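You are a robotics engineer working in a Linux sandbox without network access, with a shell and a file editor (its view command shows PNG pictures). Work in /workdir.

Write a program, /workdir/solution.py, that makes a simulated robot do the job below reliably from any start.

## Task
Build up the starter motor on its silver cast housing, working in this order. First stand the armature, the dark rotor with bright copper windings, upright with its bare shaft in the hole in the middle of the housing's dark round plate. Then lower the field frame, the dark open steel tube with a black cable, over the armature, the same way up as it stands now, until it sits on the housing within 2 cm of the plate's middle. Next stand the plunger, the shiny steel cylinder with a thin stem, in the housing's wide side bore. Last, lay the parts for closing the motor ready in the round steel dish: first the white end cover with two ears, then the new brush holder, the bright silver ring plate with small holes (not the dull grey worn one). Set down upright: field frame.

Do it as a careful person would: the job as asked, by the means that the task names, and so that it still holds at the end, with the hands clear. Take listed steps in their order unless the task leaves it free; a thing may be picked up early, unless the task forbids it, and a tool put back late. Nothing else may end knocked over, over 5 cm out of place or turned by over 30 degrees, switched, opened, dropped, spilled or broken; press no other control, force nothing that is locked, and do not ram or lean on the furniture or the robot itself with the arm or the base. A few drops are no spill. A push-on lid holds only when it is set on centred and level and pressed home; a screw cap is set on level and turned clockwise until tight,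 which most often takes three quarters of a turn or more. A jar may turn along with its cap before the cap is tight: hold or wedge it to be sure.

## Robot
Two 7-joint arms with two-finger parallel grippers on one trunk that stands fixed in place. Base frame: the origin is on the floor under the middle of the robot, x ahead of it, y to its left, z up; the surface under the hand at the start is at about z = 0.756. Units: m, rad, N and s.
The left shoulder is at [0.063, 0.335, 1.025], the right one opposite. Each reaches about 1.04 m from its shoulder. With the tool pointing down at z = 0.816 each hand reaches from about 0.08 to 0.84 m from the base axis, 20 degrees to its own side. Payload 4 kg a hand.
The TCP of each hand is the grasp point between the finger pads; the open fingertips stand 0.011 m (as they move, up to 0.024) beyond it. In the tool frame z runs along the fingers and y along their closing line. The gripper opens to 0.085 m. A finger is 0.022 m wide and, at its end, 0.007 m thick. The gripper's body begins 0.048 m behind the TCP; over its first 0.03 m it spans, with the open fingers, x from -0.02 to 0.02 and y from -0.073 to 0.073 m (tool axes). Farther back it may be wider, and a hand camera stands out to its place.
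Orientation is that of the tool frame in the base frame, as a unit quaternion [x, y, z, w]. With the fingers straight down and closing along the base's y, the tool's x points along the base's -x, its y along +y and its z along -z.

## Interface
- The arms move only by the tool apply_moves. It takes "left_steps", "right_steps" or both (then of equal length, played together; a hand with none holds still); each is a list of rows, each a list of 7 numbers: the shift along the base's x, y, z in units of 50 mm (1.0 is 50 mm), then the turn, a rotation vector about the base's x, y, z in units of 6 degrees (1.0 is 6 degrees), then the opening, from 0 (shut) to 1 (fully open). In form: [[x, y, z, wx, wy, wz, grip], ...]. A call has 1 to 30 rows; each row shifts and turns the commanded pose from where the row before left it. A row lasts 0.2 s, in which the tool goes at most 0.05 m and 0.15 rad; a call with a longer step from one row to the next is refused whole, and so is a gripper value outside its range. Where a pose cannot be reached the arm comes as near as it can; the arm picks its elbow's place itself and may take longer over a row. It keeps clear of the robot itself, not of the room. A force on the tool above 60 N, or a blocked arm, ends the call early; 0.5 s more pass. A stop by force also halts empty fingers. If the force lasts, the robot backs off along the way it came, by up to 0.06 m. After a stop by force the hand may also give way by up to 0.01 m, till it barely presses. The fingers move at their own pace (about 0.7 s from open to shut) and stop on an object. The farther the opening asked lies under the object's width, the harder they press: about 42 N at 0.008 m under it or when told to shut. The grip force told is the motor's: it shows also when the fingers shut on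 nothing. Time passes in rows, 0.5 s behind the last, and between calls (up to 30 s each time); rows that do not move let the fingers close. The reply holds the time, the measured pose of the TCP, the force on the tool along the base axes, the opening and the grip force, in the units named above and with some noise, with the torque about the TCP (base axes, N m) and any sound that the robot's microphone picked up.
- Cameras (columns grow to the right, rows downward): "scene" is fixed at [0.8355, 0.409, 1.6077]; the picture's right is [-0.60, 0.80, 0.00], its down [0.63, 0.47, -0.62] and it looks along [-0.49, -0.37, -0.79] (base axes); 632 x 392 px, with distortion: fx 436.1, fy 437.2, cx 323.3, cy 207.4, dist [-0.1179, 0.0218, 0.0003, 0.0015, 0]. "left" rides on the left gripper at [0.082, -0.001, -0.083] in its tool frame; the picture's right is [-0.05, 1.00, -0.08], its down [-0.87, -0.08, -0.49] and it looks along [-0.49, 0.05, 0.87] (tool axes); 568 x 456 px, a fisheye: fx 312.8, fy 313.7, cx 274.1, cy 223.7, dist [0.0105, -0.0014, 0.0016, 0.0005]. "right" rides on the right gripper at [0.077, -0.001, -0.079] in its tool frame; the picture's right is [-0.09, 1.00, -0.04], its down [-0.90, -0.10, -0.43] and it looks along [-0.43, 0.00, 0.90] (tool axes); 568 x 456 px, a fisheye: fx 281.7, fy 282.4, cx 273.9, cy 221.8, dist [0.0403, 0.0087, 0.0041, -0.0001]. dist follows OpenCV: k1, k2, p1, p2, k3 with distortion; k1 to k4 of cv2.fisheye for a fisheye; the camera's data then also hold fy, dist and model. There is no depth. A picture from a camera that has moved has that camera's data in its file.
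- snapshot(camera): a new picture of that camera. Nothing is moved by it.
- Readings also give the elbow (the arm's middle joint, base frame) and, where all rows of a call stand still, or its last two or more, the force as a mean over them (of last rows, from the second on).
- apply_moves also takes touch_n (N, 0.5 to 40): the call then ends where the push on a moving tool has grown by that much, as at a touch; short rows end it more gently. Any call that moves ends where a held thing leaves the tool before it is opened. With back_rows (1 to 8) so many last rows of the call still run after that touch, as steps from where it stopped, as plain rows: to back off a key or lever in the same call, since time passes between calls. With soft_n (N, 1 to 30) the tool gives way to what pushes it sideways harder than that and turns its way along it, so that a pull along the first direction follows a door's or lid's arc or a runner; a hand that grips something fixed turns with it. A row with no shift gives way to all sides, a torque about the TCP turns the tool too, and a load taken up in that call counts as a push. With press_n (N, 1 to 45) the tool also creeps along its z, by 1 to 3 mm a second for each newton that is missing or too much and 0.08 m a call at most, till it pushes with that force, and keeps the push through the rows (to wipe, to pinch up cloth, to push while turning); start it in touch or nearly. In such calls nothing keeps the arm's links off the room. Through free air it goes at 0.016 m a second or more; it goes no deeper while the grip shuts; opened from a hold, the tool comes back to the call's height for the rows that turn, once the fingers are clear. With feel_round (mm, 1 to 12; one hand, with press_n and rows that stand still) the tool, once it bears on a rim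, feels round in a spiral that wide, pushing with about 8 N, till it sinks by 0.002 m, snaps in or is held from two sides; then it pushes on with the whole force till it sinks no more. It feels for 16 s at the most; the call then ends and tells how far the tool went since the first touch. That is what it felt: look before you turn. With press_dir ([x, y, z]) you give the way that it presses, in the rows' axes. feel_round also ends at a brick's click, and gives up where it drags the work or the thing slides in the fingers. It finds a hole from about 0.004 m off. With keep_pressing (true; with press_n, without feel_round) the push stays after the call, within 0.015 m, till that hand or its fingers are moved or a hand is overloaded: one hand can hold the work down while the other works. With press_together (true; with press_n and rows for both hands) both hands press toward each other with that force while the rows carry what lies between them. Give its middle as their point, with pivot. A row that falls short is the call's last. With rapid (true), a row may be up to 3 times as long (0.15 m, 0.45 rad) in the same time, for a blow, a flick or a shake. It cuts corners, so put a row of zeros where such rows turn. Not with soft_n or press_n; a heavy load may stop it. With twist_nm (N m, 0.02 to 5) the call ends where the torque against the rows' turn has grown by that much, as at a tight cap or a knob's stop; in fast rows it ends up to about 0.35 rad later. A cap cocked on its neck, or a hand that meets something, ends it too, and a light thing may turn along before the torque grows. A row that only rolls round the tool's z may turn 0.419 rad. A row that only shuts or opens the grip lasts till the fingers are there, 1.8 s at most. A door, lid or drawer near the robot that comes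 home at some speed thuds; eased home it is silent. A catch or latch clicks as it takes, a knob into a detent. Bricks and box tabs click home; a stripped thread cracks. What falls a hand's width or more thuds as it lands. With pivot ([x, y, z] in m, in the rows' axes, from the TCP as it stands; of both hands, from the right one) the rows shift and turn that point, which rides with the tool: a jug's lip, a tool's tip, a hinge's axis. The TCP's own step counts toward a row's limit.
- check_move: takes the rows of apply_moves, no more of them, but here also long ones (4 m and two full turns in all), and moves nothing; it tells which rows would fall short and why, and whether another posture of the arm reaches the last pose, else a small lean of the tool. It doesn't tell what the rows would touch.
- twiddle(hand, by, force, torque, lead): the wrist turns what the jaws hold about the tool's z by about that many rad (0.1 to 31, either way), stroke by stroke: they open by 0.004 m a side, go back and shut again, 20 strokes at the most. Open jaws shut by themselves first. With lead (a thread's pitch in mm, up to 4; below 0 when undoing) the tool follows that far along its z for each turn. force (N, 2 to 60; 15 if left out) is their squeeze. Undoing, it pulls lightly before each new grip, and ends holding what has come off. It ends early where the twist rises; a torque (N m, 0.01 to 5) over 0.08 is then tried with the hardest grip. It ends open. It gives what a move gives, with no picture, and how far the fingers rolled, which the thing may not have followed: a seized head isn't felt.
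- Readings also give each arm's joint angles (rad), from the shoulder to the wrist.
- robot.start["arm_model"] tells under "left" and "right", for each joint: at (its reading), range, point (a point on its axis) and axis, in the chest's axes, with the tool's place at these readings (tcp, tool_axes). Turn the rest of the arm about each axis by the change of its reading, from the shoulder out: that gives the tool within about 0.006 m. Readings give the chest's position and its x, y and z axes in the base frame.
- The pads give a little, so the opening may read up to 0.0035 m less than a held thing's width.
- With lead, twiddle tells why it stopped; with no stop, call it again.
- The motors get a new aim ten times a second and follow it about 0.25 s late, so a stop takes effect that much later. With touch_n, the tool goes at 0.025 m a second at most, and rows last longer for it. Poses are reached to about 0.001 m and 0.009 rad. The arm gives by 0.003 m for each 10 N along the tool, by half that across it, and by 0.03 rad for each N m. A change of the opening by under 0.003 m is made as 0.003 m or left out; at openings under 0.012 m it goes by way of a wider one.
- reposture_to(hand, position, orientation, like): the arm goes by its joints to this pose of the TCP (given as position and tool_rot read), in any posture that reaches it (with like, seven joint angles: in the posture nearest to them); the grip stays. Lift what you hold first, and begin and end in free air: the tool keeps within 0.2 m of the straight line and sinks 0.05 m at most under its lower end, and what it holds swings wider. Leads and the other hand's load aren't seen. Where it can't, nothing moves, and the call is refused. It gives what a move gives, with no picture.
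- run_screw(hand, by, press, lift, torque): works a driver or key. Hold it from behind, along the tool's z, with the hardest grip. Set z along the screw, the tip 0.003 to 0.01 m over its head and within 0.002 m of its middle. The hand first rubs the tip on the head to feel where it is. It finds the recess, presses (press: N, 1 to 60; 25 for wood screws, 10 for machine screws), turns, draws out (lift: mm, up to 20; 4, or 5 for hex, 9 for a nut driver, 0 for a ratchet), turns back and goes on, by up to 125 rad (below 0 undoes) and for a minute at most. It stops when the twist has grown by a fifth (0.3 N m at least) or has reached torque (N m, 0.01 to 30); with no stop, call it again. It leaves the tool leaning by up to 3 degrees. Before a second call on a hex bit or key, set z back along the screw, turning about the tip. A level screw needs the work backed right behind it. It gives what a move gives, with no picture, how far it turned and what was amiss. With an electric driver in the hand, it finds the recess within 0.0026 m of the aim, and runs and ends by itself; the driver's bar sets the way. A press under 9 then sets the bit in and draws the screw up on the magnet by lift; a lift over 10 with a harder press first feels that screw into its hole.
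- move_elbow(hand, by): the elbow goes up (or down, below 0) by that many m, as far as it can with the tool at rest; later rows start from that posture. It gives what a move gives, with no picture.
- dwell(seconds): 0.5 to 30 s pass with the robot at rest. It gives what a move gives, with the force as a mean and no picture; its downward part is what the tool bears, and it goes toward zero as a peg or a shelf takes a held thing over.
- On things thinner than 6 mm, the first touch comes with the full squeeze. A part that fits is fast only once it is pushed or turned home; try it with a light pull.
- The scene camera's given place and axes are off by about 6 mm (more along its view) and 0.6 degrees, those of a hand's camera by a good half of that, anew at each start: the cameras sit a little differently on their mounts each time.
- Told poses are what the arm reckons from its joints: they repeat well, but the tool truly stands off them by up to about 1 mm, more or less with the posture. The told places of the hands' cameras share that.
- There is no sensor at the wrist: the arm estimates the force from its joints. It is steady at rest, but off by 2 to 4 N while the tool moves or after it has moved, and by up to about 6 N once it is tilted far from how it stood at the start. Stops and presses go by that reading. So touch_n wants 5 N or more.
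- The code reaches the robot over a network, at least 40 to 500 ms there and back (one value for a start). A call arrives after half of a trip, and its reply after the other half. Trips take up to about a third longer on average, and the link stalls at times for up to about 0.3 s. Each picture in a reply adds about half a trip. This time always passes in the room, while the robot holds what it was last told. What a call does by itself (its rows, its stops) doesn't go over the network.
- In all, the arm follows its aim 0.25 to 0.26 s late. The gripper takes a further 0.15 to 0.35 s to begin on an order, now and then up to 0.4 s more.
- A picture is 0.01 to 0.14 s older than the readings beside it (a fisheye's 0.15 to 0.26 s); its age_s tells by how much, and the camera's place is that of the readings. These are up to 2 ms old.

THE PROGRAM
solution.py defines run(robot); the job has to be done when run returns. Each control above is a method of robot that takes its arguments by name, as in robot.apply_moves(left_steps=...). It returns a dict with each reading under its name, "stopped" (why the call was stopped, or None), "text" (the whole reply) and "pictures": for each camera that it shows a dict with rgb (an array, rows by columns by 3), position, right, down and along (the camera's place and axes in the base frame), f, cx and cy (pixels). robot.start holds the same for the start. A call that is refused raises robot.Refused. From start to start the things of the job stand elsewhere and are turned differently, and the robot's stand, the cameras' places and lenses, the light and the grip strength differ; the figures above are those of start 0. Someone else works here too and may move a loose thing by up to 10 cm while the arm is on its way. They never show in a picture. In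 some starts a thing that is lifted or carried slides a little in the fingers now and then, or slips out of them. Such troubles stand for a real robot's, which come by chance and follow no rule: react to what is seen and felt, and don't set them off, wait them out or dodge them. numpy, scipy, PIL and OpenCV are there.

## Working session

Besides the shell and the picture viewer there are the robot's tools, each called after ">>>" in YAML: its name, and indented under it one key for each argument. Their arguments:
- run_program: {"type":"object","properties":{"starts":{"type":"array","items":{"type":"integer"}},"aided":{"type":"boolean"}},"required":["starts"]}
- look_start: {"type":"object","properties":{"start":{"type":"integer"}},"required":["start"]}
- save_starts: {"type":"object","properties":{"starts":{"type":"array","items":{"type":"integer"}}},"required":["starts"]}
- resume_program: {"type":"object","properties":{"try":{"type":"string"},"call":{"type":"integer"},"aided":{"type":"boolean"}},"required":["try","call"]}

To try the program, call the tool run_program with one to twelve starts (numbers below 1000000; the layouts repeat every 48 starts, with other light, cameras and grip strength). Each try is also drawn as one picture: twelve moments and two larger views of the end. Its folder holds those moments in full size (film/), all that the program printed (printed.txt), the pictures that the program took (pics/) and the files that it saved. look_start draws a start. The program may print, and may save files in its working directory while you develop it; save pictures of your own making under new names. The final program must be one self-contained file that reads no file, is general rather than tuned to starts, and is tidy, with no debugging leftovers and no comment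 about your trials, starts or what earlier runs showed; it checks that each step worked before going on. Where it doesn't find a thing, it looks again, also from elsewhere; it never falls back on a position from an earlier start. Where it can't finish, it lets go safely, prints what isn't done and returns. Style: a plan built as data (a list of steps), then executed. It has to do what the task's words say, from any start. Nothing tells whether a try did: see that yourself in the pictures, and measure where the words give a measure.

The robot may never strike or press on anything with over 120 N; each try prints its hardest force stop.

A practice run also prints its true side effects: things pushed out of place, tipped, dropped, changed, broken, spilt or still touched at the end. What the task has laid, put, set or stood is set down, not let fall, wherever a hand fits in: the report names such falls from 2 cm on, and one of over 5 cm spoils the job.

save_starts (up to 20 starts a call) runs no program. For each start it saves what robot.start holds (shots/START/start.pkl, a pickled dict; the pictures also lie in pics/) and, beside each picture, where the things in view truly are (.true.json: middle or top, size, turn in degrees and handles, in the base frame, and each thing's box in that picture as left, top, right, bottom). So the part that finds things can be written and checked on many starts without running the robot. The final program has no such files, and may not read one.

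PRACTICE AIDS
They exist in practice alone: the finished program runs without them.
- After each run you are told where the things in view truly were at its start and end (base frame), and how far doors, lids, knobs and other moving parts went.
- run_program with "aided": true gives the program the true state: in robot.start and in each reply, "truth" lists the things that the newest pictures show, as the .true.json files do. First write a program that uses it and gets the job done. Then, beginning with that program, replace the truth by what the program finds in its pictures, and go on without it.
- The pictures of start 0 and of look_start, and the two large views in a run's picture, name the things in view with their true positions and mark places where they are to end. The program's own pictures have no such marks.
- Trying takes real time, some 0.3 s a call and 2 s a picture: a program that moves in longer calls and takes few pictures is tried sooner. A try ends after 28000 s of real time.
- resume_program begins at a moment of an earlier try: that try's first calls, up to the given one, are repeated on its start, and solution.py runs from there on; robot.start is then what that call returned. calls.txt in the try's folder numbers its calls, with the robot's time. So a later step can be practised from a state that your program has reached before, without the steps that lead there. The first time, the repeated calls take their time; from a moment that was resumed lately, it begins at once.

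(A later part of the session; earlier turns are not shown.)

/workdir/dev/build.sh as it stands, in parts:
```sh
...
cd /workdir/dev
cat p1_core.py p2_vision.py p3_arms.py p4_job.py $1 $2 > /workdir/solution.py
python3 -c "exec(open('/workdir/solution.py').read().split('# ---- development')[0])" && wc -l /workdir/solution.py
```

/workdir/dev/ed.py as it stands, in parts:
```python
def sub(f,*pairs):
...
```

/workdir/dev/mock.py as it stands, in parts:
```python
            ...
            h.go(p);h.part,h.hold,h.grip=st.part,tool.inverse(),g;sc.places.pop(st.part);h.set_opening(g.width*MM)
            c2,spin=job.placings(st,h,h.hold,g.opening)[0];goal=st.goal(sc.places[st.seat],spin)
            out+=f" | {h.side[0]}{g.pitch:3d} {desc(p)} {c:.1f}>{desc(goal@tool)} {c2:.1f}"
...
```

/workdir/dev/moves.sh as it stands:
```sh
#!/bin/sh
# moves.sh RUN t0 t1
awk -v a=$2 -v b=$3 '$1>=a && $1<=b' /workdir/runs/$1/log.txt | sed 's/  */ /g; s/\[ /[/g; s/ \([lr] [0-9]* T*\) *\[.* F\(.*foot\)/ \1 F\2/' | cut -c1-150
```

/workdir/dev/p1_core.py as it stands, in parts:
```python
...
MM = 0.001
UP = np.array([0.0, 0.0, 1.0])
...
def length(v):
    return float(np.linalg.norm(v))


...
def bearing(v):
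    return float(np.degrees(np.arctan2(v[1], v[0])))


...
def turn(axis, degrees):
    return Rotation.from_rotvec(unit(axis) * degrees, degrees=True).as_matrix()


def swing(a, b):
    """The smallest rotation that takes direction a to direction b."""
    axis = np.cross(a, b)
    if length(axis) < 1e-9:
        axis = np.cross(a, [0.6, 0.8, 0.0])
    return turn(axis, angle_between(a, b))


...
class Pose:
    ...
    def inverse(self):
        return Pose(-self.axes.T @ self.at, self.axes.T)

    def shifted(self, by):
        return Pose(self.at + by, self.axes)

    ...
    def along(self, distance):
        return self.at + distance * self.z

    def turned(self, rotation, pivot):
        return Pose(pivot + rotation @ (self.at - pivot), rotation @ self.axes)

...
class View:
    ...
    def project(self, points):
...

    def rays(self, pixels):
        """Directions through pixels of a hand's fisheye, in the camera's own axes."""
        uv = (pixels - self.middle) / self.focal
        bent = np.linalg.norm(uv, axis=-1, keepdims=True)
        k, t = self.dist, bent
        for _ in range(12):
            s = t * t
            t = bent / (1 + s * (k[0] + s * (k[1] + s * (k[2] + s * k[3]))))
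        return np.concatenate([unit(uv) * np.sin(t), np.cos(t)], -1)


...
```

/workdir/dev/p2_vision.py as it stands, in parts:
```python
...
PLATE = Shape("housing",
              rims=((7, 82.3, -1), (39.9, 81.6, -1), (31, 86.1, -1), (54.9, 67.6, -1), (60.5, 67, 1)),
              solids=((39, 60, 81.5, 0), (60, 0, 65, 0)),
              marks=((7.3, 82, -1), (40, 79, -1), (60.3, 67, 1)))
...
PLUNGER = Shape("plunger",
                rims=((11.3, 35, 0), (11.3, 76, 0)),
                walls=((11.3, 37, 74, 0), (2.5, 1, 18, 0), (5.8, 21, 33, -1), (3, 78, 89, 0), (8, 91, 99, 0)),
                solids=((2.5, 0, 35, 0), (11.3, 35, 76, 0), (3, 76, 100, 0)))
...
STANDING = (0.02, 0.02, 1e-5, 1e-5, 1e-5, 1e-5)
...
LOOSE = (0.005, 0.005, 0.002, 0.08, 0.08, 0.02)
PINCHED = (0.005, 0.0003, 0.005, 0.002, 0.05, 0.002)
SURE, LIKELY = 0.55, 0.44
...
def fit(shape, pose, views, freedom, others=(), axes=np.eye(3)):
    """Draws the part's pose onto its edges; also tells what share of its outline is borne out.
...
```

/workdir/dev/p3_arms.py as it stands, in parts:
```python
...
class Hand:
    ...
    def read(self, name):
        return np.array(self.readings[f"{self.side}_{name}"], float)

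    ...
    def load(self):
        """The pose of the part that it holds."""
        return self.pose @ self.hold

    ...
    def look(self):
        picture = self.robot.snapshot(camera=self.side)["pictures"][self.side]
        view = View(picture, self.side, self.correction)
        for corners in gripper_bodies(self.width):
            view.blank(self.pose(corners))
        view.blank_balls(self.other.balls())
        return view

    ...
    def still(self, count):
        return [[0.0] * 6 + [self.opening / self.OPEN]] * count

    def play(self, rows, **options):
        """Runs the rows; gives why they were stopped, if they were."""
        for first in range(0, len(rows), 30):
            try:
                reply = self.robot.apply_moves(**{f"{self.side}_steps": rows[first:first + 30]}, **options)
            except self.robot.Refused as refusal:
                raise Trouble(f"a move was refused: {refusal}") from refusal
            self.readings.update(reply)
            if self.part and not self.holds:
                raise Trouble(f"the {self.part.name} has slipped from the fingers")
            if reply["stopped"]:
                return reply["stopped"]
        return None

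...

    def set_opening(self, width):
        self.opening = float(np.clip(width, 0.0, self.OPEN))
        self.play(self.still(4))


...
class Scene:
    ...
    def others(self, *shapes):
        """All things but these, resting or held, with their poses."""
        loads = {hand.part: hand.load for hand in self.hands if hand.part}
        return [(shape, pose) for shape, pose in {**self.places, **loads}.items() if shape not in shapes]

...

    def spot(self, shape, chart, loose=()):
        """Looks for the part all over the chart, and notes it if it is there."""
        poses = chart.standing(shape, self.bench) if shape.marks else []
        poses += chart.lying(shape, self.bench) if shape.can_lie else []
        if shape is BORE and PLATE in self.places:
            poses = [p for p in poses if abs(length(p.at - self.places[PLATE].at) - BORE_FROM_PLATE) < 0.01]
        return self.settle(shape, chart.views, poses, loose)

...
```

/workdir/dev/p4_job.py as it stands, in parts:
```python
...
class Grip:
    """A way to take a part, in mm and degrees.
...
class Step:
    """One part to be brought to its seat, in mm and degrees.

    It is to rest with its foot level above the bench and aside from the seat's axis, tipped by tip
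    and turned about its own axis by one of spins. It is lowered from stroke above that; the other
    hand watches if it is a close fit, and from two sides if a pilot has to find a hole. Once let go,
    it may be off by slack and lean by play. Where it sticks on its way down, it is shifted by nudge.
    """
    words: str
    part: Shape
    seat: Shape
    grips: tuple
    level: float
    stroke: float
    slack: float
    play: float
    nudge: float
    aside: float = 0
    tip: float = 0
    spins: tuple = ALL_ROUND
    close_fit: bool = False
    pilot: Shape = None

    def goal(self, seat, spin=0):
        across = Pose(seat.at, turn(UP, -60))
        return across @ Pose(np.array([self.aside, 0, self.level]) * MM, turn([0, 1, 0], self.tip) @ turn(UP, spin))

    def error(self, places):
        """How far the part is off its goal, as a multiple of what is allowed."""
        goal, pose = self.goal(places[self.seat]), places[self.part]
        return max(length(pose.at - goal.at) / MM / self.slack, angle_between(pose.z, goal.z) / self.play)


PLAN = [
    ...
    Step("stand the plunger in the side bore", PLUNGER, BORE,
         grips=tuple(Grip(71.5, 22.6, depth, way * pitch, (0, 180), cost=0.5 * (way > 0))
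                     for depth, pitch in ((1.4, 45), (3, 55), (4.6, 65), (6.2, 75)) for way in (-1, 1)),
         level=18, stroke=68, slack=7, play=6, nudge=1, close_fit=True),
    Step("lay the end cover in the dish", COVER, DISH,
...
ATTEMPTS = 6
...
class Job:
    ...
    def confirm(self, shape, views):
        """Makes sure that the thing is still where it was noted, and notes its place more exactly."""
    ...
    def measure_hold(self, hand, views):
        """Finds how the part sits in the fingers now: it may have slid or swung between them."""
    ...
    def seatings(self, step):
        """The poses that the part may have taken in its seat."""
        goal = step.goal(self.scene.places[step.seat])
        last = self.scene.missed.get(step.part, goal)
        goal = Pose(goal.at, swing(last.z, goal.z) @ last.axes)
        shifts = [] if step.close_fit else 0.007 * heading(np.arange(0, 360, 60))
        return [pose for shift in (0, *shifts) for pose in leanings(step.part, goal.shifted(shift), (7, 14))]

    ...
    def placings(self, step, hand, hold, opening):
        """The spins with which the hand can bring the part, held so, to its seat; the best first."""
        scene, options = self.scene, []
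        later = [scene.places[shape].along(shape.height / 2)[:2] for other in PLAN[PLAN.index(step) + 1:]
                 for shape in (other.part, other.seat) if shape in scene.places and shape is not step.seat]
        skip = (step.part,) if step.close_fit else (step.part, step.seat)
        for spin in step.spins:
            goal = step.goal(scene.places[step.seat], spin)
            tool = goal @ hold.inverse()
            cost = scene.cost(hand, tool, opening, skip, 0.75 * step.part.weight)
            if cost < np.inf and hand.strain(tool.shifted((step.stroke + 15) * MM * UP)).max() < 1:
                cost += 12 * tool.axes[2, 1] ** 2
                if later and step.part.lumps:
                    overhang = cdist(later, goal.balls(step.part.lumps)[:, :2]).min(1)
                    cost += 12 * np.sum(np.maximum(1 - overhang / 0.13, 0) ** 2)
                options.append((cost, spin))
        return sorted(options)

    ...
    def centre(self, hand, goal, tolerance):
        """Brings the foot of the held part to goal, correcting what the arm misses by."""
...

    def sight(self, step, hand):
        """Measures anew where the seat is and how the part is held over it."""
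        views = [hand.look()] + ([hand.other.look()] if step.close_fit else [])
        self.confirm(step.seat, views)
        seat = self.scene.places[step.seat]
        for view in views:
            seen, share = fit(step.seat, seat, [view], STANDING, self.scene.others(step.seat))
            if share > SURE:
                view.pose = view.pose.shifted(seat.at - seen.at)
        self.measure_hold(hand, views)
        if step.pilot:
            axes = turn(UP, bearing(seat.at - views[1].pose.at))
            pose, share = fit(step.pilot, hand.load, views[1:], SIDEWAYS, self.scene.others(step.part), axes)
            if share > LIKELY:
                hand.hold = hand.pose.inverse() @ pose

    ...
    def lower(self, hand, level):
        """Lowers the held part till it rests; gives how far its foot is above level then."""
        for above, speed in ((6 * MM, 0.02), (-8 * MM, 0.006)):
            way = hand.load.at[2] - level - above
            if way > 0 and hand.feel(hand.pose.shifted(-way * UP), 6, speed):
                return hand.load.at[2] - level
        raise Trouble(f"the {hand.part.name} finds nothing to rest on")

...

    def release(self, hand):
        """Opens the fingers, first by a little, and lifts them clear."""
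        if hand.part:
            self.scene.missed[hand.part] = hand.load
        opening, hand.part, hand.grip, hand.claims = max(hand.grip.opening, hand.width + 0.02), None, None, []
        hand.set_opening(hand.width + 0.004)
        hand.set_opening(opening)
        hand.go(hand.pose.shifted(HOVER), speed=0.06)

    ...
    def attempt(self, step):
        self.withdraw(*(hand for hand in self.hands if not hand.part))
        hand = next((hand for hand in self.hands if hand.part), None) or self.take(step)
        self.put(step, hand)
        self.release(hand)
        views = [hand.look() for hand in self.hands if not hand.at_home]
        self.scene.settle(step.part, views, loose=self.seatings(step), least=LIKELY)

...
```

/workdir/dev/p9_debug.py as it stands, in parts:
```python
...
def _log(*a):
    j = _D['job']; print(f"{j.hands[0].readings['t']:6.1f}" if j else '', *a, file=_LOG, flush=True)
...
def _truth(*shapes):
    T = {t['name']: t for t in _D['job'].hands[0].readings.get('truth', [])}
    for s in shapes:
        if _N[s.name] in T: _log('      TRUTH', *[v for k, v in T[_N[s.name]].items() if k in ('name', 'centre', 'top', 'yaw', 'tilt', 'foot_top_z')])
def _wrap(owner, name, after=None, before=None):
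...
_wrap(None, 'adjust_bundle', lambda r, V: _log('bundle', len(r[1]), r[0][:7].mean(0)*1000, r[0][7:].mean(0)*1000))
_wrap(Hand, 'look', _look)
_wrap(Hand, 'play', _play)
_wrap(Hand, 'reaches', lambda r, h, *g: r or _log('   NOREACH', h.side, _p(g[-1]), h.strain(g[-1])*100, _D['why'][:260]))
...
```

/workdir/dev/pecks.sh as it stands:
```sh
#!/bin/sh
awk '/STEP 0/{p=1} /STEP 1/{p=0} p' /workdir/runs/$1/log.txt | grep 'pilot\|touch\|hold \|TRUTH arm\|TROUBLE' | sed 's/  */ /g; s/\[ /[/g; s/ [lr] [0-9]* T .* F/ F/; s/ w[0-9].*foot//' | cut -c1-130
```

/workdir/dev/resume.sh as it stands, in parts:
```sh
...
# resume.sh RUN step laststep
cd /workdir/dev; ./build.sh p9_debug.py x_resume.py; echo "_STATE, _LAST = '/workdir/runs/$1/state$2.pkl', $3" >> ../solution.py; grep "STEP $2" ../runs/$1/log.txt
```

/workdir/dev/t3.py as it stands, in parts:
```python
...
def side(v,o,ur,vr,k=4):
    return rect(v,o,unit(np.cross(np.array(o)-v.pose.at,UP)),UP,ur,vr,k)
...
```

View /workdir/view/a.png

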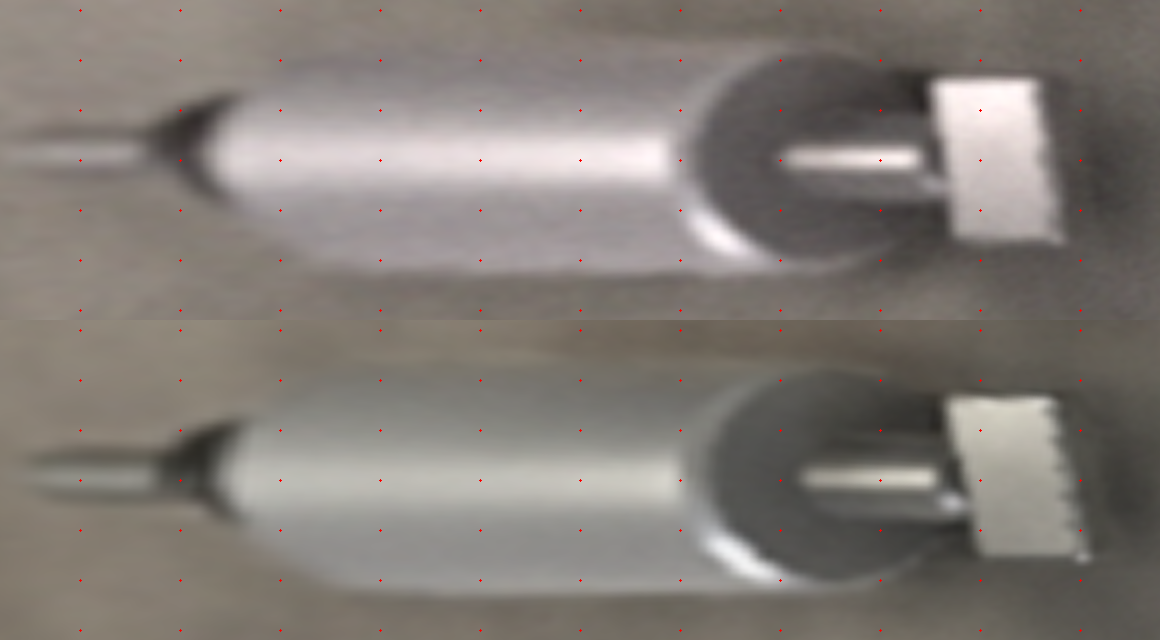

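```bash
cd /workdir/dev && cat > e.py <<'EOF'
from ed import sub
import re
sub('p1_core.py',
 '    def rays(self, pixels):',
 '''    def drift(self, later, point, radius):
        """How far what lies round point has moved across the picture in a later view from the same place."""
        pixel, scale = self.project(point).tolist(), length(point - self.pose.at) / self.focal[0]
        half = int(radius / scale)
        patch = cv2.getRectSubPix(self.rgb, (2 * half, 2 * half), pixel)
        area = cv2.getRectSubPix(later.rgb, (4 * half, 4 * half), pixel)
        corner = cv2.minMaxLoc(cv2.matchTemplate(area, patch, cv2.TM_CCOEFF_NORMED))[3]
        return self.pose.axes[:, :2] @ np.subtract(corner, half) * scale

    def rays(self, pixels):''')
sub('p2_vision.py', 'PINCHED = (0.005, 0.0003,', 'PINCHED = (0.005, 0.0015,', '(3, 78, 89, 0)', '(3.6, 78, 89, 0)')
s=open('p4_job.py').read()
s=s.replace('step.goal(self.scene.places[step.seat]','step.goal(self.scene.places').replace('step.goal(scene.places[step.seat]','step.goal(scene.places')
open('p4_job.py','w').write(s)
sub('p4_job.py',
 ('    It is to rest with its foot', '    """\n    words'),
 '''    It is to rest with its foot level above the bench and aside from the seat's axis, tipped by tip
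    and turned about its own axis by one of spins. It is lowered from stroke above that; the other
    hand watches if it is a close fit, and a pilot is what has to find a hole first. Where it sticks
    on its way down, it is shifted by nudge. Once let go, it may be off by slack and lean by play.
    With fork, it has to be balanced between two prongs that come from that thing.
''',
 ('    pilot: Shape = None\n', '        return max(length(pose.at - goal.at)'),
 '''    pilot: Shape = None
    fork: Shape = None

    def goal(self, places, spin=0):
        seat = places[self.seat].at
        across = Pose(seat, turn(UP, bearing(places[self.fork].at - seat) if self.fork else -60))
        return across @ Pose(np.array([self.aside, 0, self.level]) * MM, turn([0, 1, 0], self.tip) @ turn(UP, spin))

    def error(self, places):
        """How far the part is off its goal, as a multiple of what is allowed."""
        goal, pose = self.goal(places), places[self.part]
''',
 'Grip(71.5, 22.6,', 'Grip(71, 22.6,',
 'level=18, stroke=68, slack=7, play=6, nudge=1, close_fit=True),', 'level=18.5, stroke=68, slack=8, play=8, nudge=1, spins=(0, 180), close_fit=True, fork=PLATE),',
 ('    def sight(', '        self.measure_hold(hand, views)'),
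 '''    def sight(self, step, hand):
        """Measures anew where the seat is and how the part is held over it."""
        views = [hand.look()] + ([hand.other.look()] if step.close_fit else [])
        self.confirm(step.seat, views)
        self.scene.anchor(views, step.seat)
''',
 'bearing(seat.at - views[1].pose.at)', 'bearing(hand.load.at - views[1].pose.at)',
 '    def release(self, hand):',
 '''    def balance(self, step, hand):
        """Sets the part down anew till it stays up between eased fingers.

        Where it sinks against one of them it is taken again, leaning a little, and set more to that side.
        """
        hold, squeeze, across = hand.hold, hand.opening, hand.pose.axes[:, 1]
        goal = Pose(step.goal(self.scene.places).at, swing(hand.load.z, UP) @ hand.load.axes)
        for _ in range(ATTEMPTS):
            self.centre(hand, goal.shifted(6 * MM * UP), 0.4 * MM)
            self.lower(hand, goal.at[2])
            before = hand.look()
            hand.set_opening(hand.width + 7 * MM, rows=9)
            sag = before.drift(hand.look(), hand.load.along(0.85 * step.part.height), step.part.radius) @ across
            if abs(sag) < 2.8 * MM:
                return
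            hand.set_opening(squeeze)
            way, tool = np.sign(sag) * across, hand.pose
            hand.hold = tool.inverse() @ (tool @ hold).turned(turn(np.cross(UP, way), 1.2), tool.at)
            goal = goal.shifted(0.8 * MM * way)

    def release(self, hand):''',
 '''        self.release(hand)
        views = [hand.look() for hand in self.hands if not hand.at_home]
''', '''        if step.fork:
            self.balance(step, hand)
        self.release(hand)
        views = [hand.look() for hand in self.hands if not hand.at_home]
        self.scene.anchor(views, step.seat)
''')
sub('p3_arms.py',
 '    def spot(self, shape, chart',
 '''    def anchor(self, views, shape):
        """Shifts each view so that it shows this thing just where it is noted."""
        for view in views:
            seen, share = fit(shape, self.places[shape], [view], STANDING, self.others(shape))
            if share > SURE:
                view.pose = view.pose.shifted(self.places[shape].at - seen.at)

    def spot(self, shape, chart''',
 '            if self.part and not self.holds:\n', '            if self.part and not self.holds and np.any(np.array(rows)[:, :6]):\n',
 '    def set_opening(self, width):', '    def set_opening(self, width, rows=4):', 'self.play(self.still(4))', 'self.play(self.still(rows))')
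sub('p9_debug.py', "_wrap(Hand, 'look', _look)", "_wrap(Hand, 'look', _look)\n_wrap(View, 'drift', lambda r, *a: (_log('   drift', r * 1000), _truth(PLUNGER)))")
s=open('mock.py').read().replace('st.goal(sc.places[st.seat]','st.goal(sc.places');open('mock.py','w').write(s)
EOF
python3 e.py && ./build.sh p9_debug.py && (python3 mock.py $(seq 0 2 47) > /tmp/m0.txt & python3 mock.py $(seq 1 2 47) > /tmp/m1.txt; wait) ; sort -n /tmp/m0.txt /tmp/m1.txt | awk -F'|' '{print $4, ($0 ~ /TROUBLE/ ? $NF : "")}' | sed 's/  */ /g; s/.*>//' | tr '\n' ';'; python3 smoke.py 009_start0 2>&1 | tail -4
```

```text
1372 /workdir/solution.py
 -62/55 0.5 w 0/70 g6 ; -74/65 0.4 w -0/55 g3 ; -73/55 0.2 w 180/20 g3 ; -65/55 0.2 w -0/70 g5 ; -74/65 0.3 w 180/20 g5 ; -66/55 0.3 w 0/70 g4 ; -74/55 0.2 w -0/55 g4 ; -65/55 0.6 w -0/70 g6 ; -71/55 0.2 w 60/55 g3 ; -62/55 0.7 w 0/55 g3 ; -69/55 0.2 w 0/70 g5 ; -62/55 0.3 w -0/70 g4 ; -66/55 0.3 w 0/55 g3 ; -70/55 0.2 w -0/55 g3 ; -64/55 0.4 w 0/55 g4 ; -69/55 0.2 w 30/40 g5 ; -75/55 0.2 w 180/20 g3 ; -73/65 0.3 w 30/40 g6 ; -63/55 0.2 w 0/55 g4 ; -70/55 0.3 w -0/55 g4 ; -70/65 0.4 w -0/55 g5 ; -75/55 0.2 w-180/20 g4 ; -69/65 0.5 w 0/55 g4 ; -71/55 0.3 w 0/55 g4 ; -72/65 0.3 w 180/20 g4 ; -72/55 0.2 w 180/20 g3 ; -73/55 0.2 w 30/40 g3 ; -72/55 0.2 w -0/55 g3 ; -70/55 0.2 w 0/70 g5 ; -65/55 0.2 w 0/70 g5 ; -63/55 0.3 w 60/55 g3 ; -69/55 0.2 w -0/55 g3 ; -73/55 0.3 w 180/20 g3 ; -69/65 0.3 w 30/40 g3 ; -70/55 0.3 w -0/55 g4 ; -67/55 0.2 w -0/55 g6 ; -67/55 0.2 w -0/70 g4 ; -72/55 0.2 w 180/20 g3 ; -72/55 0.2 w 0/70 g6 ; -70/55 0.2 w -0/55 g3 ; -61/55 0.7 w -0/70 g5 ; -63/55 0.3 w 60/55 g3 ; -72/55 0.2 w 0/55 g4 ; -64/55 0.4 w -0/55 g3 ; -62/55 0.9 w -0/55 g4 ; -72/55 0.2 w 0/55 g5 ;not done: lower the field frame over the armature
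not done: stand the plunger in the side bore
not done: lay the end cover in the dish
not done: lay the new brush holder in the dish
```

>>> run_program:
  starts: [21,3,16,26]
  aided: true

```text
start 21: the program ran to its end; ended at 585 s after 294 calls; force stops 0; side effects: none; picture: runs/027_start21/film.png
truly, at the start (base frame, m): armature middle [0.41, -0.451, 0.867], turned -151.0 degrees; housing bearing bore top [0.6, -0.22, 0.801], turned -97.0 degrees; field frame middle [0.64, 0.092, 0.829], turned 174.0 degrees; field frame seat top [0.6, -0.22, 0.843], turned -97.0 degrees; solenoid plunger middle [0.457, -0.3, 0.772], turned -95.0 degrees; end cover middle [0.719, 0.187, 0.78], turned -98.0 degrees; screw dish top [0.577, 0.316, 0.775], turned -159.0 degrees; brush holder middle [0.539, 0.043, 0.771], turned 93.0 degrees; drive housing middle [0.587, -0.172, 0.804], turned -97.0 degrees; number one carbon brush middle [0.538, 0.064, 0.77], slid to -0.0 (shut 0.0, open 0.007); field lead middle [0.593, 0.137, 0.802]; number four carbon brush middle [0.56, 0.044, 0.77], slid to -0.0 (shut 0.0, open 0.007)
truly, at the end (base frame, m): armature middle [0.596, -0.226, 0.907], turned -105.0 degrees; housing bearing bore top [0.596, -0.226, 0.801], turned -104.0 degrees; field frame middle [0.599, -0.233, 0.911], turned -64.0 degrees; field frame seat top [0.596, -0.226, 0.843], turned -104.0 degrees; solenoid plunger middle [0.58, -0.111, 0.83], turned -83.0 degrees; plunger bore top [0.58, -0.111, 0.779], turned -104.0 degrees; end cover middle [0.566, 0.334, 0.794], turned -145.0 degrees; screw dish top [0.576, 0.317, 0.775], turned -160.0 degrees; brush holder middle [0.59, 0.292, 0.801], turned 56.0 degrees; empty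 pail handle middle [0.536, 0.591, 0.907], turned to -0.0 degrees (shut 0.0, open 236.0); empty pail middle [0.6, 0.551, 0.878], turned 148.0 degrees; field lead middle [0.585, -0.297, 0.884]; number two carbon brush middle [0.572, 0.299, 0.809], slid to -0.0 (shut 0.0, open 0.007); number one carbon brush middle [0.601, 0.308, 0.809], slid to -0.0 (shut 0.0, open 0.007)
truly, parts that move: number one carbon brush slides from 0 (shut) to 7 (open) mm: -0 at the start, -0 to -0 on the way, -0 at the end; number four carbon brush slides from 0 (shut) to 7 (open) mm: -0 at the start, -0 to -0 on the way, -0 at the end; empty pail handle turns from 0 (shut) to 236 (open) degrees: -0 at the start, -0 to -0 on the way, -0 at the end; number three carbon brush slides from 0 (shut) to 7 (open) mm: -0 at the start, -0 to -0 on the way, -0 at the end; shift lever turns from 0 (shut) to 25 (open) degrees: -0 at the start, -0 to -0 on the way, -0 at the end; number two carbon brush slides from 0 (shut) to 7 (open) mm: -0 at the start, -0 to -0 on the way, -0 at the end
stand the armature in the hole of the housing's plate: the armature has slipped from the fingers
done: stand the armature in the hole of the housing's plate
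done: lower the field frame over the armature
stand the plunger in the side bore: the side bore is not where it was
done: stand the plunger in the side bore
done: lay the end cover in the dish
done: lay the new brush holder in the dish

start 3: the program ran to its end; ended at 474 s after 247 calls; force stops 0; side effects: none; picture: runs/027_start3/film.png
truly, at the start (base frame, m): armature middle [0.486, -0.228, 0.864], turned 8.0 degrees; housing bearing bore top [0.625, -0.048, 0.799], turned -87.0 degrees; field frame middle [0.621, 0.229, 0.826], turned -87.0 degrees; field frame seat top [0.625, -0.048, 0.841], turned -87.0 degrees; solenoid plunger middle [0.498, -0.151, 0.77], turned -85.0 degrees; end cover middle [0.692, 0.368, 0.778], turned -178.0 degrees; screw dish top [0.489, 0.254, 0.773], turned -84.0 degrees; brush holder middle [0.449, 0.045, 0.768], turned 0.0 degrees; drive housing middle [0.604, -0.002, 0.802], turned -87.0 degrees; number one carbon brush middle [0.47, 0.045, 0.767], slid to -0.0 (shut 0.0, open 0.007); number two carbon brush middle [0.449, 0.066, 0.767], slid to -0.0 (shut 0.0, open 0.007); field lead middle [0.584, 0.176, 0.8]; steel parts dish middle [0.489, 0.254, 0.78], turned -84.0 degrees
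truly, at the end (base frame, m): armature middle [0.625, -0.049, 0.904], turned 23.0 degrees; housing bearing bore top [0.625, -0.048, 0.799], turned -86.0 degrees; field frame middle [0.63, -0.054, 0.908], turned -50.0 degrees; field frame seat top [0.625, -0.048, 0.841], turned -86.0 degrees; solenoid plunger middle [0.575, 0.056, 0.828], turned -63.0 degrees; plunger bore top [0.575, 0.056, 0.777], turned -86.0 degrees; end cover middle [0.479, 0.272, 0.792], turned -166.0 degrees; screw dish top [0.488, 0.255, 0.773], turned -84.0 degrees; brush holder middle [0.501, 0.232, 0.799], turned -12.0 degrees; empty pail middle [0.547, 0.741, 0.87], turned 83.0 degrees; empty pail handle middle [0.556, 0.813, 0.899], turned to -0.0 degrees (shut 0.0, open 236.0); number two carbon brush middle [0.508, 0.25, 0.807], slid to -0.0 (shut 0.0, open 0.007)
truly, parts that move: number one carbon brush slides from 0 (shut) to 7 (open) mm: -0 at the start, -0 to -0 on the way, -0 at the end; number two carbon brush slides from 0 (shut) to 7 (open) mm: -0 at the start, -0 to -0 on the way, -0 at the end; number four carbon brush slides from 0 (shut) to 7 (open) mm: -0 at the start, -0 to -0 on the way, -0 at the end; shift lever turns from 0 (shut) to 25 (open) degrees: -0 at the start, -0 to -0 on the way, -0 at the end; number three carbon brush slides from 0 (shut) to 7 (open) mm: -0 at the start, -0 to -0 on the way, -0 at the end; empty pail handle turns from 0 (shut) to 236 (open) degrees: -0 at the start, -0 to -0 on the way, -0 at the end
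stand the armature in the hole of the housing's plate: the armature has slipped from the fingers
done: stand the armature in the hole of the housing's plate
done: lower the field frame over the armature
done: stand the plunger in the side bore
done: lay the end cover in the dish
done: lay the new brush holder in the dish

start 16: the program ran to its end; ended at 557 s after 284 calls; force stops 0; side effects: none; picture: runs/027_start16/film.png
truly, at the start (base frame, m): armature middle [0.505, -0.58, 0.871], turned -128.0 degrees; housing bearing bore top [0.572, -0.182, 0.805], turned -97.0 degrees; field frame middle [0.606, 0.07, 0.833], turned 46.0 degrees; field frame seat top [0.572, -0.182, 0.847], turned -97.0 degrees; solenoid plunger middle [0.429, -0.261, 0.776], turned -95.0 degrees; end cover middle [0.882, 0.356, 0.784], turned 76.0 degrees; screw dish top [0.521, 0.294, 0.779], turned -118.0 degrees; brush holder middle [0.507, 0.069, 0.775], turned 171.0 degrees; drive housing middle [0.56, -0.133, 0.808], turned -97.0 degrees; shift lever middle [0.543, -0.081, 0.8], turned to -0.0 degrees (shut 0.0, open 25.0); number four carbon brush middle [0.511, 0.09, 0.774], slid to -0.0 (shut 0.0, open 0.007); number three carbon brush middle [0.528, 0.066, 0.774], slid to -0.0 (shut 0.0, open 0.007); steel parts dish middle [0.521, 0.294, 0.786], turned -118.0 degrees; field lead middle [0.67, 0.079, 0.807]; six by eighty-five millimetre hex bolt middle [0.75, -0.372, 0.769], turned 71.0 degrees; foil seal middle [0.745, -0.506, 0.834], its own corners [[0.738, -0.469, 0.833], [0.717, -0.53, 0.834], [0.753, -0.543, 0.834], [0.774, -0.481, 0.834]], 100% lying open
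truly, at the end (base frame, m): armature middle [0.572, -0.182, 0.911], turned -83.0 degrees; housing bearing bore top [0.572, -0.182, 0.805], turned -97.0 degrees; field frame middle [0.581, -0.183, 0.915], turned -4.0 degrees; field frame seat top [0.572, -0.182, 0.847], turned -97.0 degrees; solenoid plunger middle [0.542, -0.07, 0.834], turned -73.0 degrees; plunger bore top [0.541, -0.071, 0.783], turned -97.0 degrees; end cover middle [0.512, 0.312, 0.798], turned -170.0 degrees; screw dish top [0.52, 0.294, 0.779], turned -118.0 degrees; brush holder middle [0.535, 0.269, 0.805], turned 155.0 degrees; empty pail middle [0.63, 0.63, 0.879], turned 68.0 degrees; empty pail handle middle [0.657, 0.699, 0.907], turned to -0.0 degrees (shut 0.0, open 236.0); number one carbon brush middle [0.517, 0.278, 0.813], slid to -0.0 (shut 0.0, open 0.007); number four carbon brush middle [0.546, 0.285, 0.813], slid to -0.0 (shut 0.0, open 0.007)
truly, parts that move: shift lever turns from 0 (shut) to 25 (open) degrees: -0 at the start, -0 to -0 on the way, -0 at the end; number four carbon brush slides from 0 (shut) to 7 (open) mm: -0 at the start, -0 to -0 on the way, -0 at the end; number three carbon brush slides from 0 (shut) to 7 (open) mm: -0 at the start, -0 to -0 on the way, -0 at the end; number two carbon brush slides from 0 (shut) to 7 (open) mm: -0 at the start, -0 to -0 on the way, -0 at the end; number one carbon brush slides from 0 (shut) to 7 (open) mm: -0 at the start, -0 to -0 on the way, -0 at the end; empty pail handle turns from 0 (shut) to 236 (open) degrees: -0 at the start, -0 to -0 on the way, -0 at the end; impact wrench anvil turns from 0 (shut) to 360 (open) degrees: 0 at the start, 0 to 0 on the way, 0 at the end; impact wrench trigger slides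 from 0 (shut) to 7 (open) mm: -0 at the start, -0 to -0 on the way, -0 at the end
done: stand the armature in the hole of the housing's plate
done: lower the field frame over the armature
done: stand the plunger in the side bore
done: lay the end cover in the dish
done: lay the new brush holder in the dish

start 26: the program ran to its end; ended at 536 s after 269 calls; force stops 0; side effects: none; picture: runs/027_start26/film.png
truly, at the start (base frame, m): armature middle [0.553, -0.443, 0.857], turned 34.0 degrees; field frame middle [0.64, 0.067, 0.819], turned -71.0 degrees; field frame seat top [0.603, -0.173, 0.833], turned -95.0 degrees; solenoid plunger middle [0.463, -0.257, 0.763], turned -93.0 degrees; plunger bore top [0.568, -0.063, 0.769], turned -95.0 degrees; end cover middle [0.89, 0.357, 0.77], turned 123.0 degrees; screw dish top [0.556, 0.255, 0.765], turned -82.0 degrees; brush holder middle [0.482, 0.082, 0.761], turned -109.0 degrees; drive housing middle [0.589, -0.125, 0.794], turned -95.0 degrees; number three carbon brush middle [0.488, 0.102, 0.76], slid to -0.0 (shut 0.0, open 0.007); field lead middle [0.618, 0.006, 0.793]
truly, at the end (base frame, m): armature middle [0.603, -0.174, 0.897], turned 63.0 degrees; housing bearing bore top [0.603, -0.173, 0.791], turned -95.0 degrees; field frame middle [0.609, -0.179, 0.901], turned -50.0 degrees; field frame seat top [0.603, -0.173, 0.833], turned -95.0 degrees; solenoid plunger middle [0.568, -0.063, 0.82], turned -70.0 degrees; plunger bore top [0.568, -0.063, 0.769], turned -95.0 degrees; end cover middle [0.547, 0.273, 0.784], turned -165.0 degrees; screw dish top [0.556, 0.255, 0.765], turned -82.0 degrees; brush holder middle [0.57, 0.232, 0.794], turned -141.0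 degrees; empty pail handle middle [0.601, 0.756, 0.913], turned to -0.0 degrees (shut 0.0, open 236.0); empty pail middle [0.617, 0.674, 0.88], turned 101.0 degrees
truly, parts that move: number three carbon brush slides from 0 (shut) to 7 (open) mm: -0 at the start, -0 to -0 on the way, -0 at the end; number one carbon brush slides from 0 (shut) to 7 (open) mm: -0 at the start, -0 to -0 on the way, -0 at the end; number two carbon brush slides from 0 (shut) to 7 (open) mm: -0 at the start, -0 to -0 on the way, -0 at the end; shift lever turns from 0 (shut) to 25 (open) degrees: -0 at the start, -0 to -0 on the way, -0 at the end; number four carbon brush slides from 0 (shut) to 7 (open) mm: -0 at the start, -0 to -0 on the way, -0 at the end; impact wrench anvil turns from 0 (shut) to 360 (open) degrees: 0 at the start, 0 to 0 on the way, 0 at the end; empty pail handle turns from 0 (shut) to 236 (open) degrees: -0 at the start, -0 to -0 on the way, -0 at the end
done: stand the armature in the hole of the housing's plate
done: lower the field frame over the armature
done: stand the plunger in the side bore
done: lay the end cover in the dish
done: lay the new brush holder in the dish
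```

```bash
cd /workdir/dev && for s in 21 3 16 26; do echo "== $s"; awk '/bench/{p=1} p' ../runs/027_start$s/log.txt | grep 'touch\|TROUBLE\|pilot\|drift\|STEP\|ERROR\|NOREACH\|SEARCH' | sed 's/  */ /g; s/\[ /[/g; s/ [lr] [0-9]* T .* F/ F/; s/ w[0-9].*foot//; s/ x-*[0-9]* touch//' | grep -v 'STEP [34]' | cut -c1-200; done
```

```text
== 21
 62.0 STEP 0 armature call 34
 113.6 TROUBLE the armature has slipped from the fingers []
 119.7 SEARCH armature
 170.0 pilot [0.1 0.1 0. ] [0.81] seat [599.5 -220.4 761. ]
 182.2 F [-0.6 0.2 -9.8] [597.6 -218.5 842.9] z[5.8 -9.2 56.3]
 191.8 F [-0.9 0.9 -8. ] [600.9 -222.6 802.4] z[-0.3 0.5 57.3]
 197.9 ERROR armature 0.16
 197.9 STEP 1 field frame call 93
 267.6 F [1.1 -1.4 -8.1] [598.7 -219.6 842.3] z[-0.3 -0. 57.3]
 276.0 ERROR field frame 1.11
 341.0 F [-3.1 -0.1 -17.2] [594.6 -224.9 915.5] z[0. -0.1 57.3]
 352.2 F [-1.4 0.8 -15.5] [595. -226.3 848. ] z[-0.1 0.1 57.3]
 363.7 F [-0.3 2.6 -15. ] [595.6 -226.4 844.1] z[-0.3 0.3 57.3]
 370.4 ERROR field frame 0.3
 370.4 STEP 2 plunger call 179
 418.2 TROUBLE the side bore is not where it was [0.19]
 418.2 SEARCH housing
 430.7 SEARCH side bore
 470.0 F [-0.6 1.1 1.4] [579.6 -111.9 781.3] z[0.1 0. 57.3]
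 474.7 F [2.7 0.3 1.2] [579.1 -110.7 781.1] z[0.1 0. 57.3]
 477.8 drift [-0. 0.3 -0.2]
 484.1 ERROR plunger 0.5
 531.2 F [0.7 -2.1 0.6] [565. 333.5 774.3] z[0.2 -0.1 57.3]
 537.1 ERROR end cover 0.18
 573.5 F [0.2 -0.3 1.1] [586.9 296.7 794.1] z[15.1 -26.1 48.7]
 579.8 ERROR brush holder 0.42
== 3
 57.0 STEP 0 armature call 34
 109.3 TROUBLE the armature has slipped from the fingers []
 115.2 SEARCH armature
 164.3 pilot [0. 0. 0.] [0.3] seat [624.4 -47.5 758.4]
 186.2 F [-0.9 4. -6.9] [626.4 -50. 806.5] z[-0.1 0.1 57.3]
 193.9 F [-0.6 2.6 -4.5] [623.9 -46. 801.2] z[-0.2 0.2 57.3]
 204.7 F [-0.2 2.9 -4.7] [625.3 -47.6 801.1] z[-0.2 0.1 57.3]
 211.7 F [-0.5 2.3 -5.6] [625. -46.9 801.1] z[0.2 -0.3 57.3]
 223.8 F [-0.4 2. -5.8] [624.2 -48. 801.6] z[-0.2 0.1 57.3]
 230.4 ERROR armature 0.34
 230.4 STEP 1 field frame call 120
 294.9 F [-0.8 -2.4 -15.2] [623.8 -46.7 841.2] z[0. -0.2 57.3]
 301.7 ERROR field frame 0.39
 301.7 STEP 2 plunger call 158
 364.9 F [0.1 2.8 1.6] [574.2 55. 777.6] z[0.2 0. 57.3]
 369.9 F [0.1 1.3 -0.9] [574.3 55.9 777.9] z[-0.3 -0.3 57.3]
 372.8 drift [0.3 1. -0.4]
 378.9 ERROR plunger 0.12
 420.8 F [-0.9 -0.5 0.2] [478.2 272.9 772.2] z[-0. -0.4 57.3]
 426.5 ERROR end cover 0.17
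 463.1 F [0.3 0.3 2.4] [498.3 236. 792.8] z[15. -26.5 48.6]
 469.0 ERROR brush holder 0.2
== 16
 59.7 STEP 0 armature call 34
 120.0 pilot [-0.3 -0. -0. ] [0.74] seat [571.8 -181.5 765.3]
 131.7 F [0.3 1.4 -8.8] [572.2 -178.9 846.9] z[0.1 -10.6 56.3]
 141.6 F [-1.5 1.1 -7.4] [572.5 -183.5 805.3] z[-0.2 0.4 57.3]
 147.9 ERROR armature 0.17
 147.9 STEP 1 field frame call 67
 206.5 F [-0.6 3.5 -13.5] [570. -180.8 852.3] z[-0.1 0.2 57.3]
 212.7 F [-0.9 0.7 -12.5] [570.1 -180.1 852.4] z[-0.1 0.1 57.3]
 218.8 F [-1.9 0.7 -12.4] [571. -181.6 849.3] z[0.1 -0.1 57.3]
 224.4 ERROR field frame 0.45
 224.4 STEP 2 plunger call 105
 282.7 F [-0.6 -0.9 -2. ] [541.3 -70.5 785.7] z[-0.2 -0. 57.3]
 288.4 F [-1. -1.1 -2.4] [541.5 -70. 785.8] z[0.1 0.4 57.3]
 291.4 drift [-3.1 0.4 -0.6]
 297.4 F [-0.5 -0.2 -1.9] [540.6 -70.6 785.5] z[-0.4 0.2 57.3]
 300.4 drift [3. 0. 0.4]
 307.4 F [-1.2 -0.7 -1.6] [541.5 -70.1 785.9] z[0.4 0.1 57.3]
 310.3 drift [-3.3 1.1 -1. ]
 317.3 F [-1.7 -0.3 -1.4] [540.6 -70.2 785.9] z[-0.3 -0.2 57.3]
 320.1 drift [2.9 0.4 0.2]
 326.8 F [-0.6 0.4 -1.4] [541. -70.4 785.8] z[0.2 -0. 57.3]
 329.8 drift [-3. -0. -0.5]
 335.4 F [-0.6 0.4 -2.2] [540.5 -70.7 786.1] z[-0. -0.1 57.3]
 338.2 drift [2.8 0.7 -0. ]
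 346.0 ERROR plunger 1.74
 399.4 F [-0.1 0.1 -1.5] [540.6 -70.2 784.3] z[0. 0.3 57.3]
 409.2 F [-0.1 0.6 -0.8] [541.8 -70.6 784.4] z[0.1 -0.1 57.3]
 412.2 drift [0.5 1.4 -0.4]
 418.0 ERROR plunger 0.28
 464.3 F [-1.4 -0.3 -0.5] [512.6 311.8 778.1] z[-0.5 0.3 57.3]
 470.3 ERROR end cover 0.43
 506.9 F [-1.7 0.6 -1.2] [532. 273.8 799.7] z[15. -26.3 48.7]
 513.0 ERROR brush holder 1.0
 545.4 F [-1.5 -0.7 -2. ] [532.5 273.8 799. ] z[15. -26. 48.8]
 551.5 ERROR brush holder 0.56
== 26
 61.6 STEP 0 armature call 34
 122.5 pilot [0.1 0.1 0. ] [0.84] seat [602.5 -172.9 751.7]
 133.6 F [-1.1 -1. -7.9] [601.3 -170.1 833. ] z[4.5 -9.6 56.3]
 144.2 F [-0.3 0.1 -10. ] [603. -175.3 791.2] z[-0. 0.3 57.3]
 150.8 ERROR armature 0.1
 150.8 STEP 1 field frame call 65
 212.1 F [-0.7 0.5 -9.4] [603.4 -174.2 834.4] z[-0.2 0. 57.3]
 219.0 ERROR field frame 0.44
 219.0 STEP 2 plunger call 97
 277.9 F [0.7 -1.4 -0.9] [568.9 -64.6 767.9] z[-0.2 0.1 57.3]
 282.3 F [1.1 -2.1 -1.4] [567.7 -63.4 767.7] z[-0.1 0. 57.3]
 285.3 drift [3.2 -0.2 0.4]
 298.2 F [0.5 -1. -0.6] [568.5 -63.7 767.9] z[0.1 -0.1 57.3]
 301.3 drift [-3.2 0.2 -0.5]
 307.8 F [-0.2 -1.4 -1.7] [568.2 -63.9 768.2] z[-0.3 0.2 57.3]
 310.9 drift [3. 0.6 -0. ]
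 323.4 F [1.1 -1.5 -0.9] [568.4 -63.4 768.1] z[0.1 -0.2 57.3]
 326.2 drift [-3.3 0.5 -0.7]
 334.4 F [0.6 -1.9 -1.5] [568. -64.8 768.6] z[0.2 0.2 57.3]
 337.5 drift [3. 0.5 -0. ]
 346.2 F [-0.5 -1.8 0.2] [568.7 -63.6 768.3] z[0.2 0.2 57.3]
 349.2 drift [-3.1 -0.2 -0.3]
 357.2 ERROR plunger 1.47
 408.6 F [0.6 -1.7 0.6] [567.3 -63.1 771. ] z[0.3 0.2 57.3]
 416.0 F [0. -1.5 -1.5] [567.1 -63.6 771.1] z[-0.1 0.2 57.3]
 419.2 drift [-3.1 -0.2 -0.1]
 427.4 F [1.4 -0.4 0.1] [566.1 -63.5 771.1] z[0.4 -0.2 57.3]
 430.2 drift [-0.1 0.4 -0.1]
 436.2 ERROR plunger 0.19
 483.1 F [-1.5 -0.1 0.3] [547.4 271.8 764.6] z[-0.2 -0. 57.3]
 489.3 ERROR end cover 0.31
 525.1 F [-1.2 2.3 -1.1] [567.7 235.4 787. ] z[15.1 -26.3 48.6]
 530.9 ERROR brush holder 0.09
```

```bash
cd /workdir/dev && ./moves.sh 027_start21 205 364 | grep -v 'look\| [lr] [345] ' | cut -c1-140; ./moves.sh 027_start16 513 513; ./moves.sh 027_start16 551.5 551.5;  ./moves.sh 027_start3 95 110 | cut -c1-140
```

```text
 208.5 l 22 [393.3 533.2 1134.5] z[0.1 0.1 -57.3] x0 F [0.6 -0.4 -1.1] w85.2 e0/68 
 213.3 l 19 [645.9 93.7 933.8] z[27.3 -32.6 -38.4] x-50 F [-0.2 -1.3 -0.8] w85.2 e13/59 
 213.3 GRIP field frame left 105 -48 [645.8 92.9 868.6] z[27.4 -32.6 -38.3] x-50 0.2s
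 213.3 confirm field frame [0.66] [-0.6 1. -0. ]
 213.3 TRUTH field frame [0.64, 0.092, 0.829] 174.0 0 [0.761, 0.896]
 218.4 l 13 T [645.1 93.6 868.2] z[27.4 -32.7 -38.3] x-50 F [0.7 0.3 -1.2] w85.2 e18/53 
 226.3 l 10 [644.7 93.6 899. ] z[27.5 -32.3 -38.5] x-50 F [0.9 0.2 -17.6] w78.4 e16/56 
 235.1 l 32  F [-0.4 -0.4 -17.4] w76.8 e3/62 foot [599.4 -219.5 1035. ] z[0.3 -0.3 57.3] x165 
 239.9 r 17 [514.2 -349.8 1085.6] z[27.3 46.4 -19.7] x60 F [1.1 -0.6 -3.9] w84.8 e3/65 
 239.9 confirm housing [0.72] [-0.5 -0.2 -0. ]
 239.9 TRUTH field frame seat [0.6, -0.221, 0.843] -97.0
 239.9 hold [-77.7 -0. 74.1] z[42.5 -0.1 -38.4] x152 -> [-79.7 0.7 83.9] z[40.3 -0. -40.7] x153 [0.76, 0.76, 0.75, 0.72, 0.69, 0.68]
 239.9 TRUTH field frame [0.594, -0.224, 1.094] -164.0 3 [1.024, 1.165]
 250.5 confirm housing [0.78] [0.1 0.5 -0. ]
 250.5 TRUTH field frame seat [0.6, -0.221, 0.843] -97.0
 250.5 hold [-79.7 0.7 83.9] z[40.3 -0. -40.7] x153 -> [-80.7 0.3 84.1] z[40.5 -0. -40.6] x153 [0.84, 0.79, 0.75, 0.57, 0.57, 0.55]
 250.5 TRUTH field frame [0.593, -0.222, 1.089] -164.0 1 [1.021, 1.157]
 264.2 l 44 T F [-0.1 -1.3 -16. ] w76.8 e4/58 foot [598.4 -219.1 850.2] z[0.1 -0.2 57.3] x165 
 267.6 l 13 T F [1.1 -1.4 -8.1] w76.8 e4/58 foot [598.7 -219.6 842.3] z[-0.3 -0. 57.3] x165 touch
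 274.3 l 9 [596.8 -218.2 1016.8] z[33.8 -23.1 -40.1] x-34 F [1.3 0.3 0.1] w84.8 e4/60 
 276.0 settle field frame [593.8 -229.4 840. ] z[1.8 3. 57.2] x165 [0.6, 0.59, 0.51, 0.48, 0.45, 0.42] 0.6s
 276.0 TRUTH field frame [0.589, -0.227, 0.911] -158.0 0 [0.843, 0.978]
 276.0 ERROR field frame 1.11
 281.2 r 17 [386.7 -534.3 1135.1] z[0. -0. -57.3] x-0 F [0.3 2. -2.7] w84.8 e0/68 
 287.5 l 23 [393.9 533.2 1135.1] z[-0. -0.2 -57.3] x-0 F [0.2 -0.8 0.9] w84.8 e4/68 
 294.6 r 15 [594.3 -221.9 1012. ] z[40. -13.1 -38.9] x-11 F [1.2 -0.1 -2. ] w84.8 e3/67 
 294.6 GRIP field frame right 105 -48 [594.4 -223. 947.4] z[40. -12.9 -39. ] x-11 0.4s
 294.6 confirm field frame [0.56] [-0.9 -1.1 0. ]
 294.6 TRUTH field frame [0.589, -0.227, 0.911] -158.0 0 [0.843, 0.978]
 299.6 r 13 T [594. -224.9 946.2] z[40.2 -12.8 -38.7] x-11 F [0.9 0.3 -0.8] w84.8 e6/65 
 307.5 r 10 [593.4 -223.9 977.8] z[39.5 -12.8 -39.5] x-11 F [1.5 1.6 -19.1] w78.9 e4/66 
 317.6 r 39  F [-2.2 -1.1 -18.6] w76.8 e2/61 foot [598.6 -219.7 1034.5] z[-0. -0.3 57.3] x-90 
 324.8 l 22 [483.7 -165.2 1031.9] z[46.8 -26.8 -19.4] x-30 F [0.9 0.4 -1.2] w84.8 e14/61 
 324.8 confirm housing [0.5] [-3.5 -5.1 0. ]
 324.8 TRUTH field frame seat [0.596, -0.226, 0.843] -104.0
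 324.8 hold [-77.6 1. 75.2] z[42.3 -0.3 -38.6] x-180 -> [-48.6 0.6 105.9] z[23.3 -0.2 -52.4] x-180 [0.64, 0.62, 0.5, 0.4, 0.39, 0.37]
 324.8 TRUTH field frame [0.601, -0.211, 1.093] -61.0 24 [1.008, 1.179]
 328.9 r 9  F [-1.6 0.5 -18.4] w76.8 e1/62 foot [595.9 -224.3 1022.4] z[0. -0.5 57.3] x-90 
 331.5 confirm housing [0.74] [0.1 -0. 0. ]
 331.5 TRUTH field frame seat [0.596, -0.226, 0.843] -104.0
 331.5 hold [-48.6 0.6 105.9] z[23.3 -0.2 -52.4] x-180 -> [-47.6 0.5 112.4] z[21.7 -0.2 -53.1] x-180 [0.75, 0.75, 0.73, 0.71, 0.7, 0.56]
 331.5 TRUTH field frame [0.598, -0.231, 1.083] -64.0 2 [1.013, 1.153]
 341.0 r 44 T F [-3.1 -0.1 -17.2] w76.8 e1/62 foot [594.6 -224.9 915.5] z[0. -0.1 57.3] x-90 touch
 343.6 r 6  F [-1.3 1.6 -19. ] w76.8 e1/62 foot [595.3 -225.5 924.6] z[0. -0.1 57.3] x-90 
 350.5 r 19 T F [0.6 0.2 -16.5] w76.8 e1/61 foot [594.8 -224.7 849. ] z[-0. 0. 57.3] x-90 
 352.2 r 12 T F [-1.4 0.8 -15.5] w76.8 e1/61 foot [595. -226.3 848. ] z[-0.1 0.1 57.3] x-90 touch
 354.0 r 6  F [-0.5 -0.4 -18.2] w76.8 e1/61 foot [594.7 -224.3 854.6] z[0. -0.1 57.3] x-90 
 361.2 r 2 T F [-1.7 -0.3 -17.6] w76.8 e1/61 foot [595.6 -225.7 849.5] z[-0.2 0.2 57.3] x-90 
 363.7 r 13 T F [-0.3 2.6 -15. ] w76.8 e1/61 foot [595.6 -226.4 844.1] z[-0.3 0.3 57.3] x-90 touch
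 513.0 l 9 [536.5 266.1 880.4] z[-14.7 25.9 -48.9] x-60 F [-1.5 0.2 -0.3] w84.8 e2/54 
 513.0 look 53 left
 513.0 settle brush holder [531. 273.7 798. ] z[2.4 -35.3 45.1] x-20 [0.93, 0.92, 0.92, 0.91, 0.91, 0.91] 1.1s
 513.0 TRUTH brush holder [0.532, 0.267, 0.806] 145.0 39 [0.765, 0.847]
 513.0 ERROR brush holder 1.0
 551.5 l 9 [536.7 266.6 879.2] z[-14.4 25.2 -49.4] x-60 F [-2.8 -0.7 -1.9] w85.2 e3/54 
 551.5 look 56 left
 551.5 settle brush holder [533.2 274.5 797.8] z[8.5 -31.9 46.9] x-9 [0.94, 0.94, 0.93, 0.93, 0.92, 0.91] 1.0s
 551.5 TRUTH brush holder [0.535, 0.269, 0.805] 155.0 37 [0.766, 0.845]
 551.5 ERROR brush holder 0.56
 96.6 r 5 [486.3 -228.1 1004.1] z[-0.1 -0. -57.3] x15 F [-1.6 0.7 4.4] w60.0 e1/66 
 99.8 r 13 T [486.8 -228.1 954.5] z[-0.1 -0. -57.3] x15 F [-0.6 1.6 6.3] w60.0 e1/66 
 101.0 r 3 [485.8 -227.6 955.8] z[0. 0. -57.3] x15 F [-0.5 1.8 5.9] w60.5 e1/66 
 102.9 r 4 [485.9 -227.7 955.8] z[0. 0. -57.3] x15 F [-0.5 1.8 6. ] w37.1 e1/66 
 104.7 r 4 [485.8 -227.7 955.8] z[0. 0. -57.3] x15 F [-0.4 1.7 6. ] w31.7 e1/66 
 107.3 r 10 [485.5 -228.1 985.1] z[-0.1 -0. -57.3] x15 F [-1.8 2. -9.5] w31.7 e1/66 
 109.3 TROUBLE the armature has slipped from the fingers []
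```

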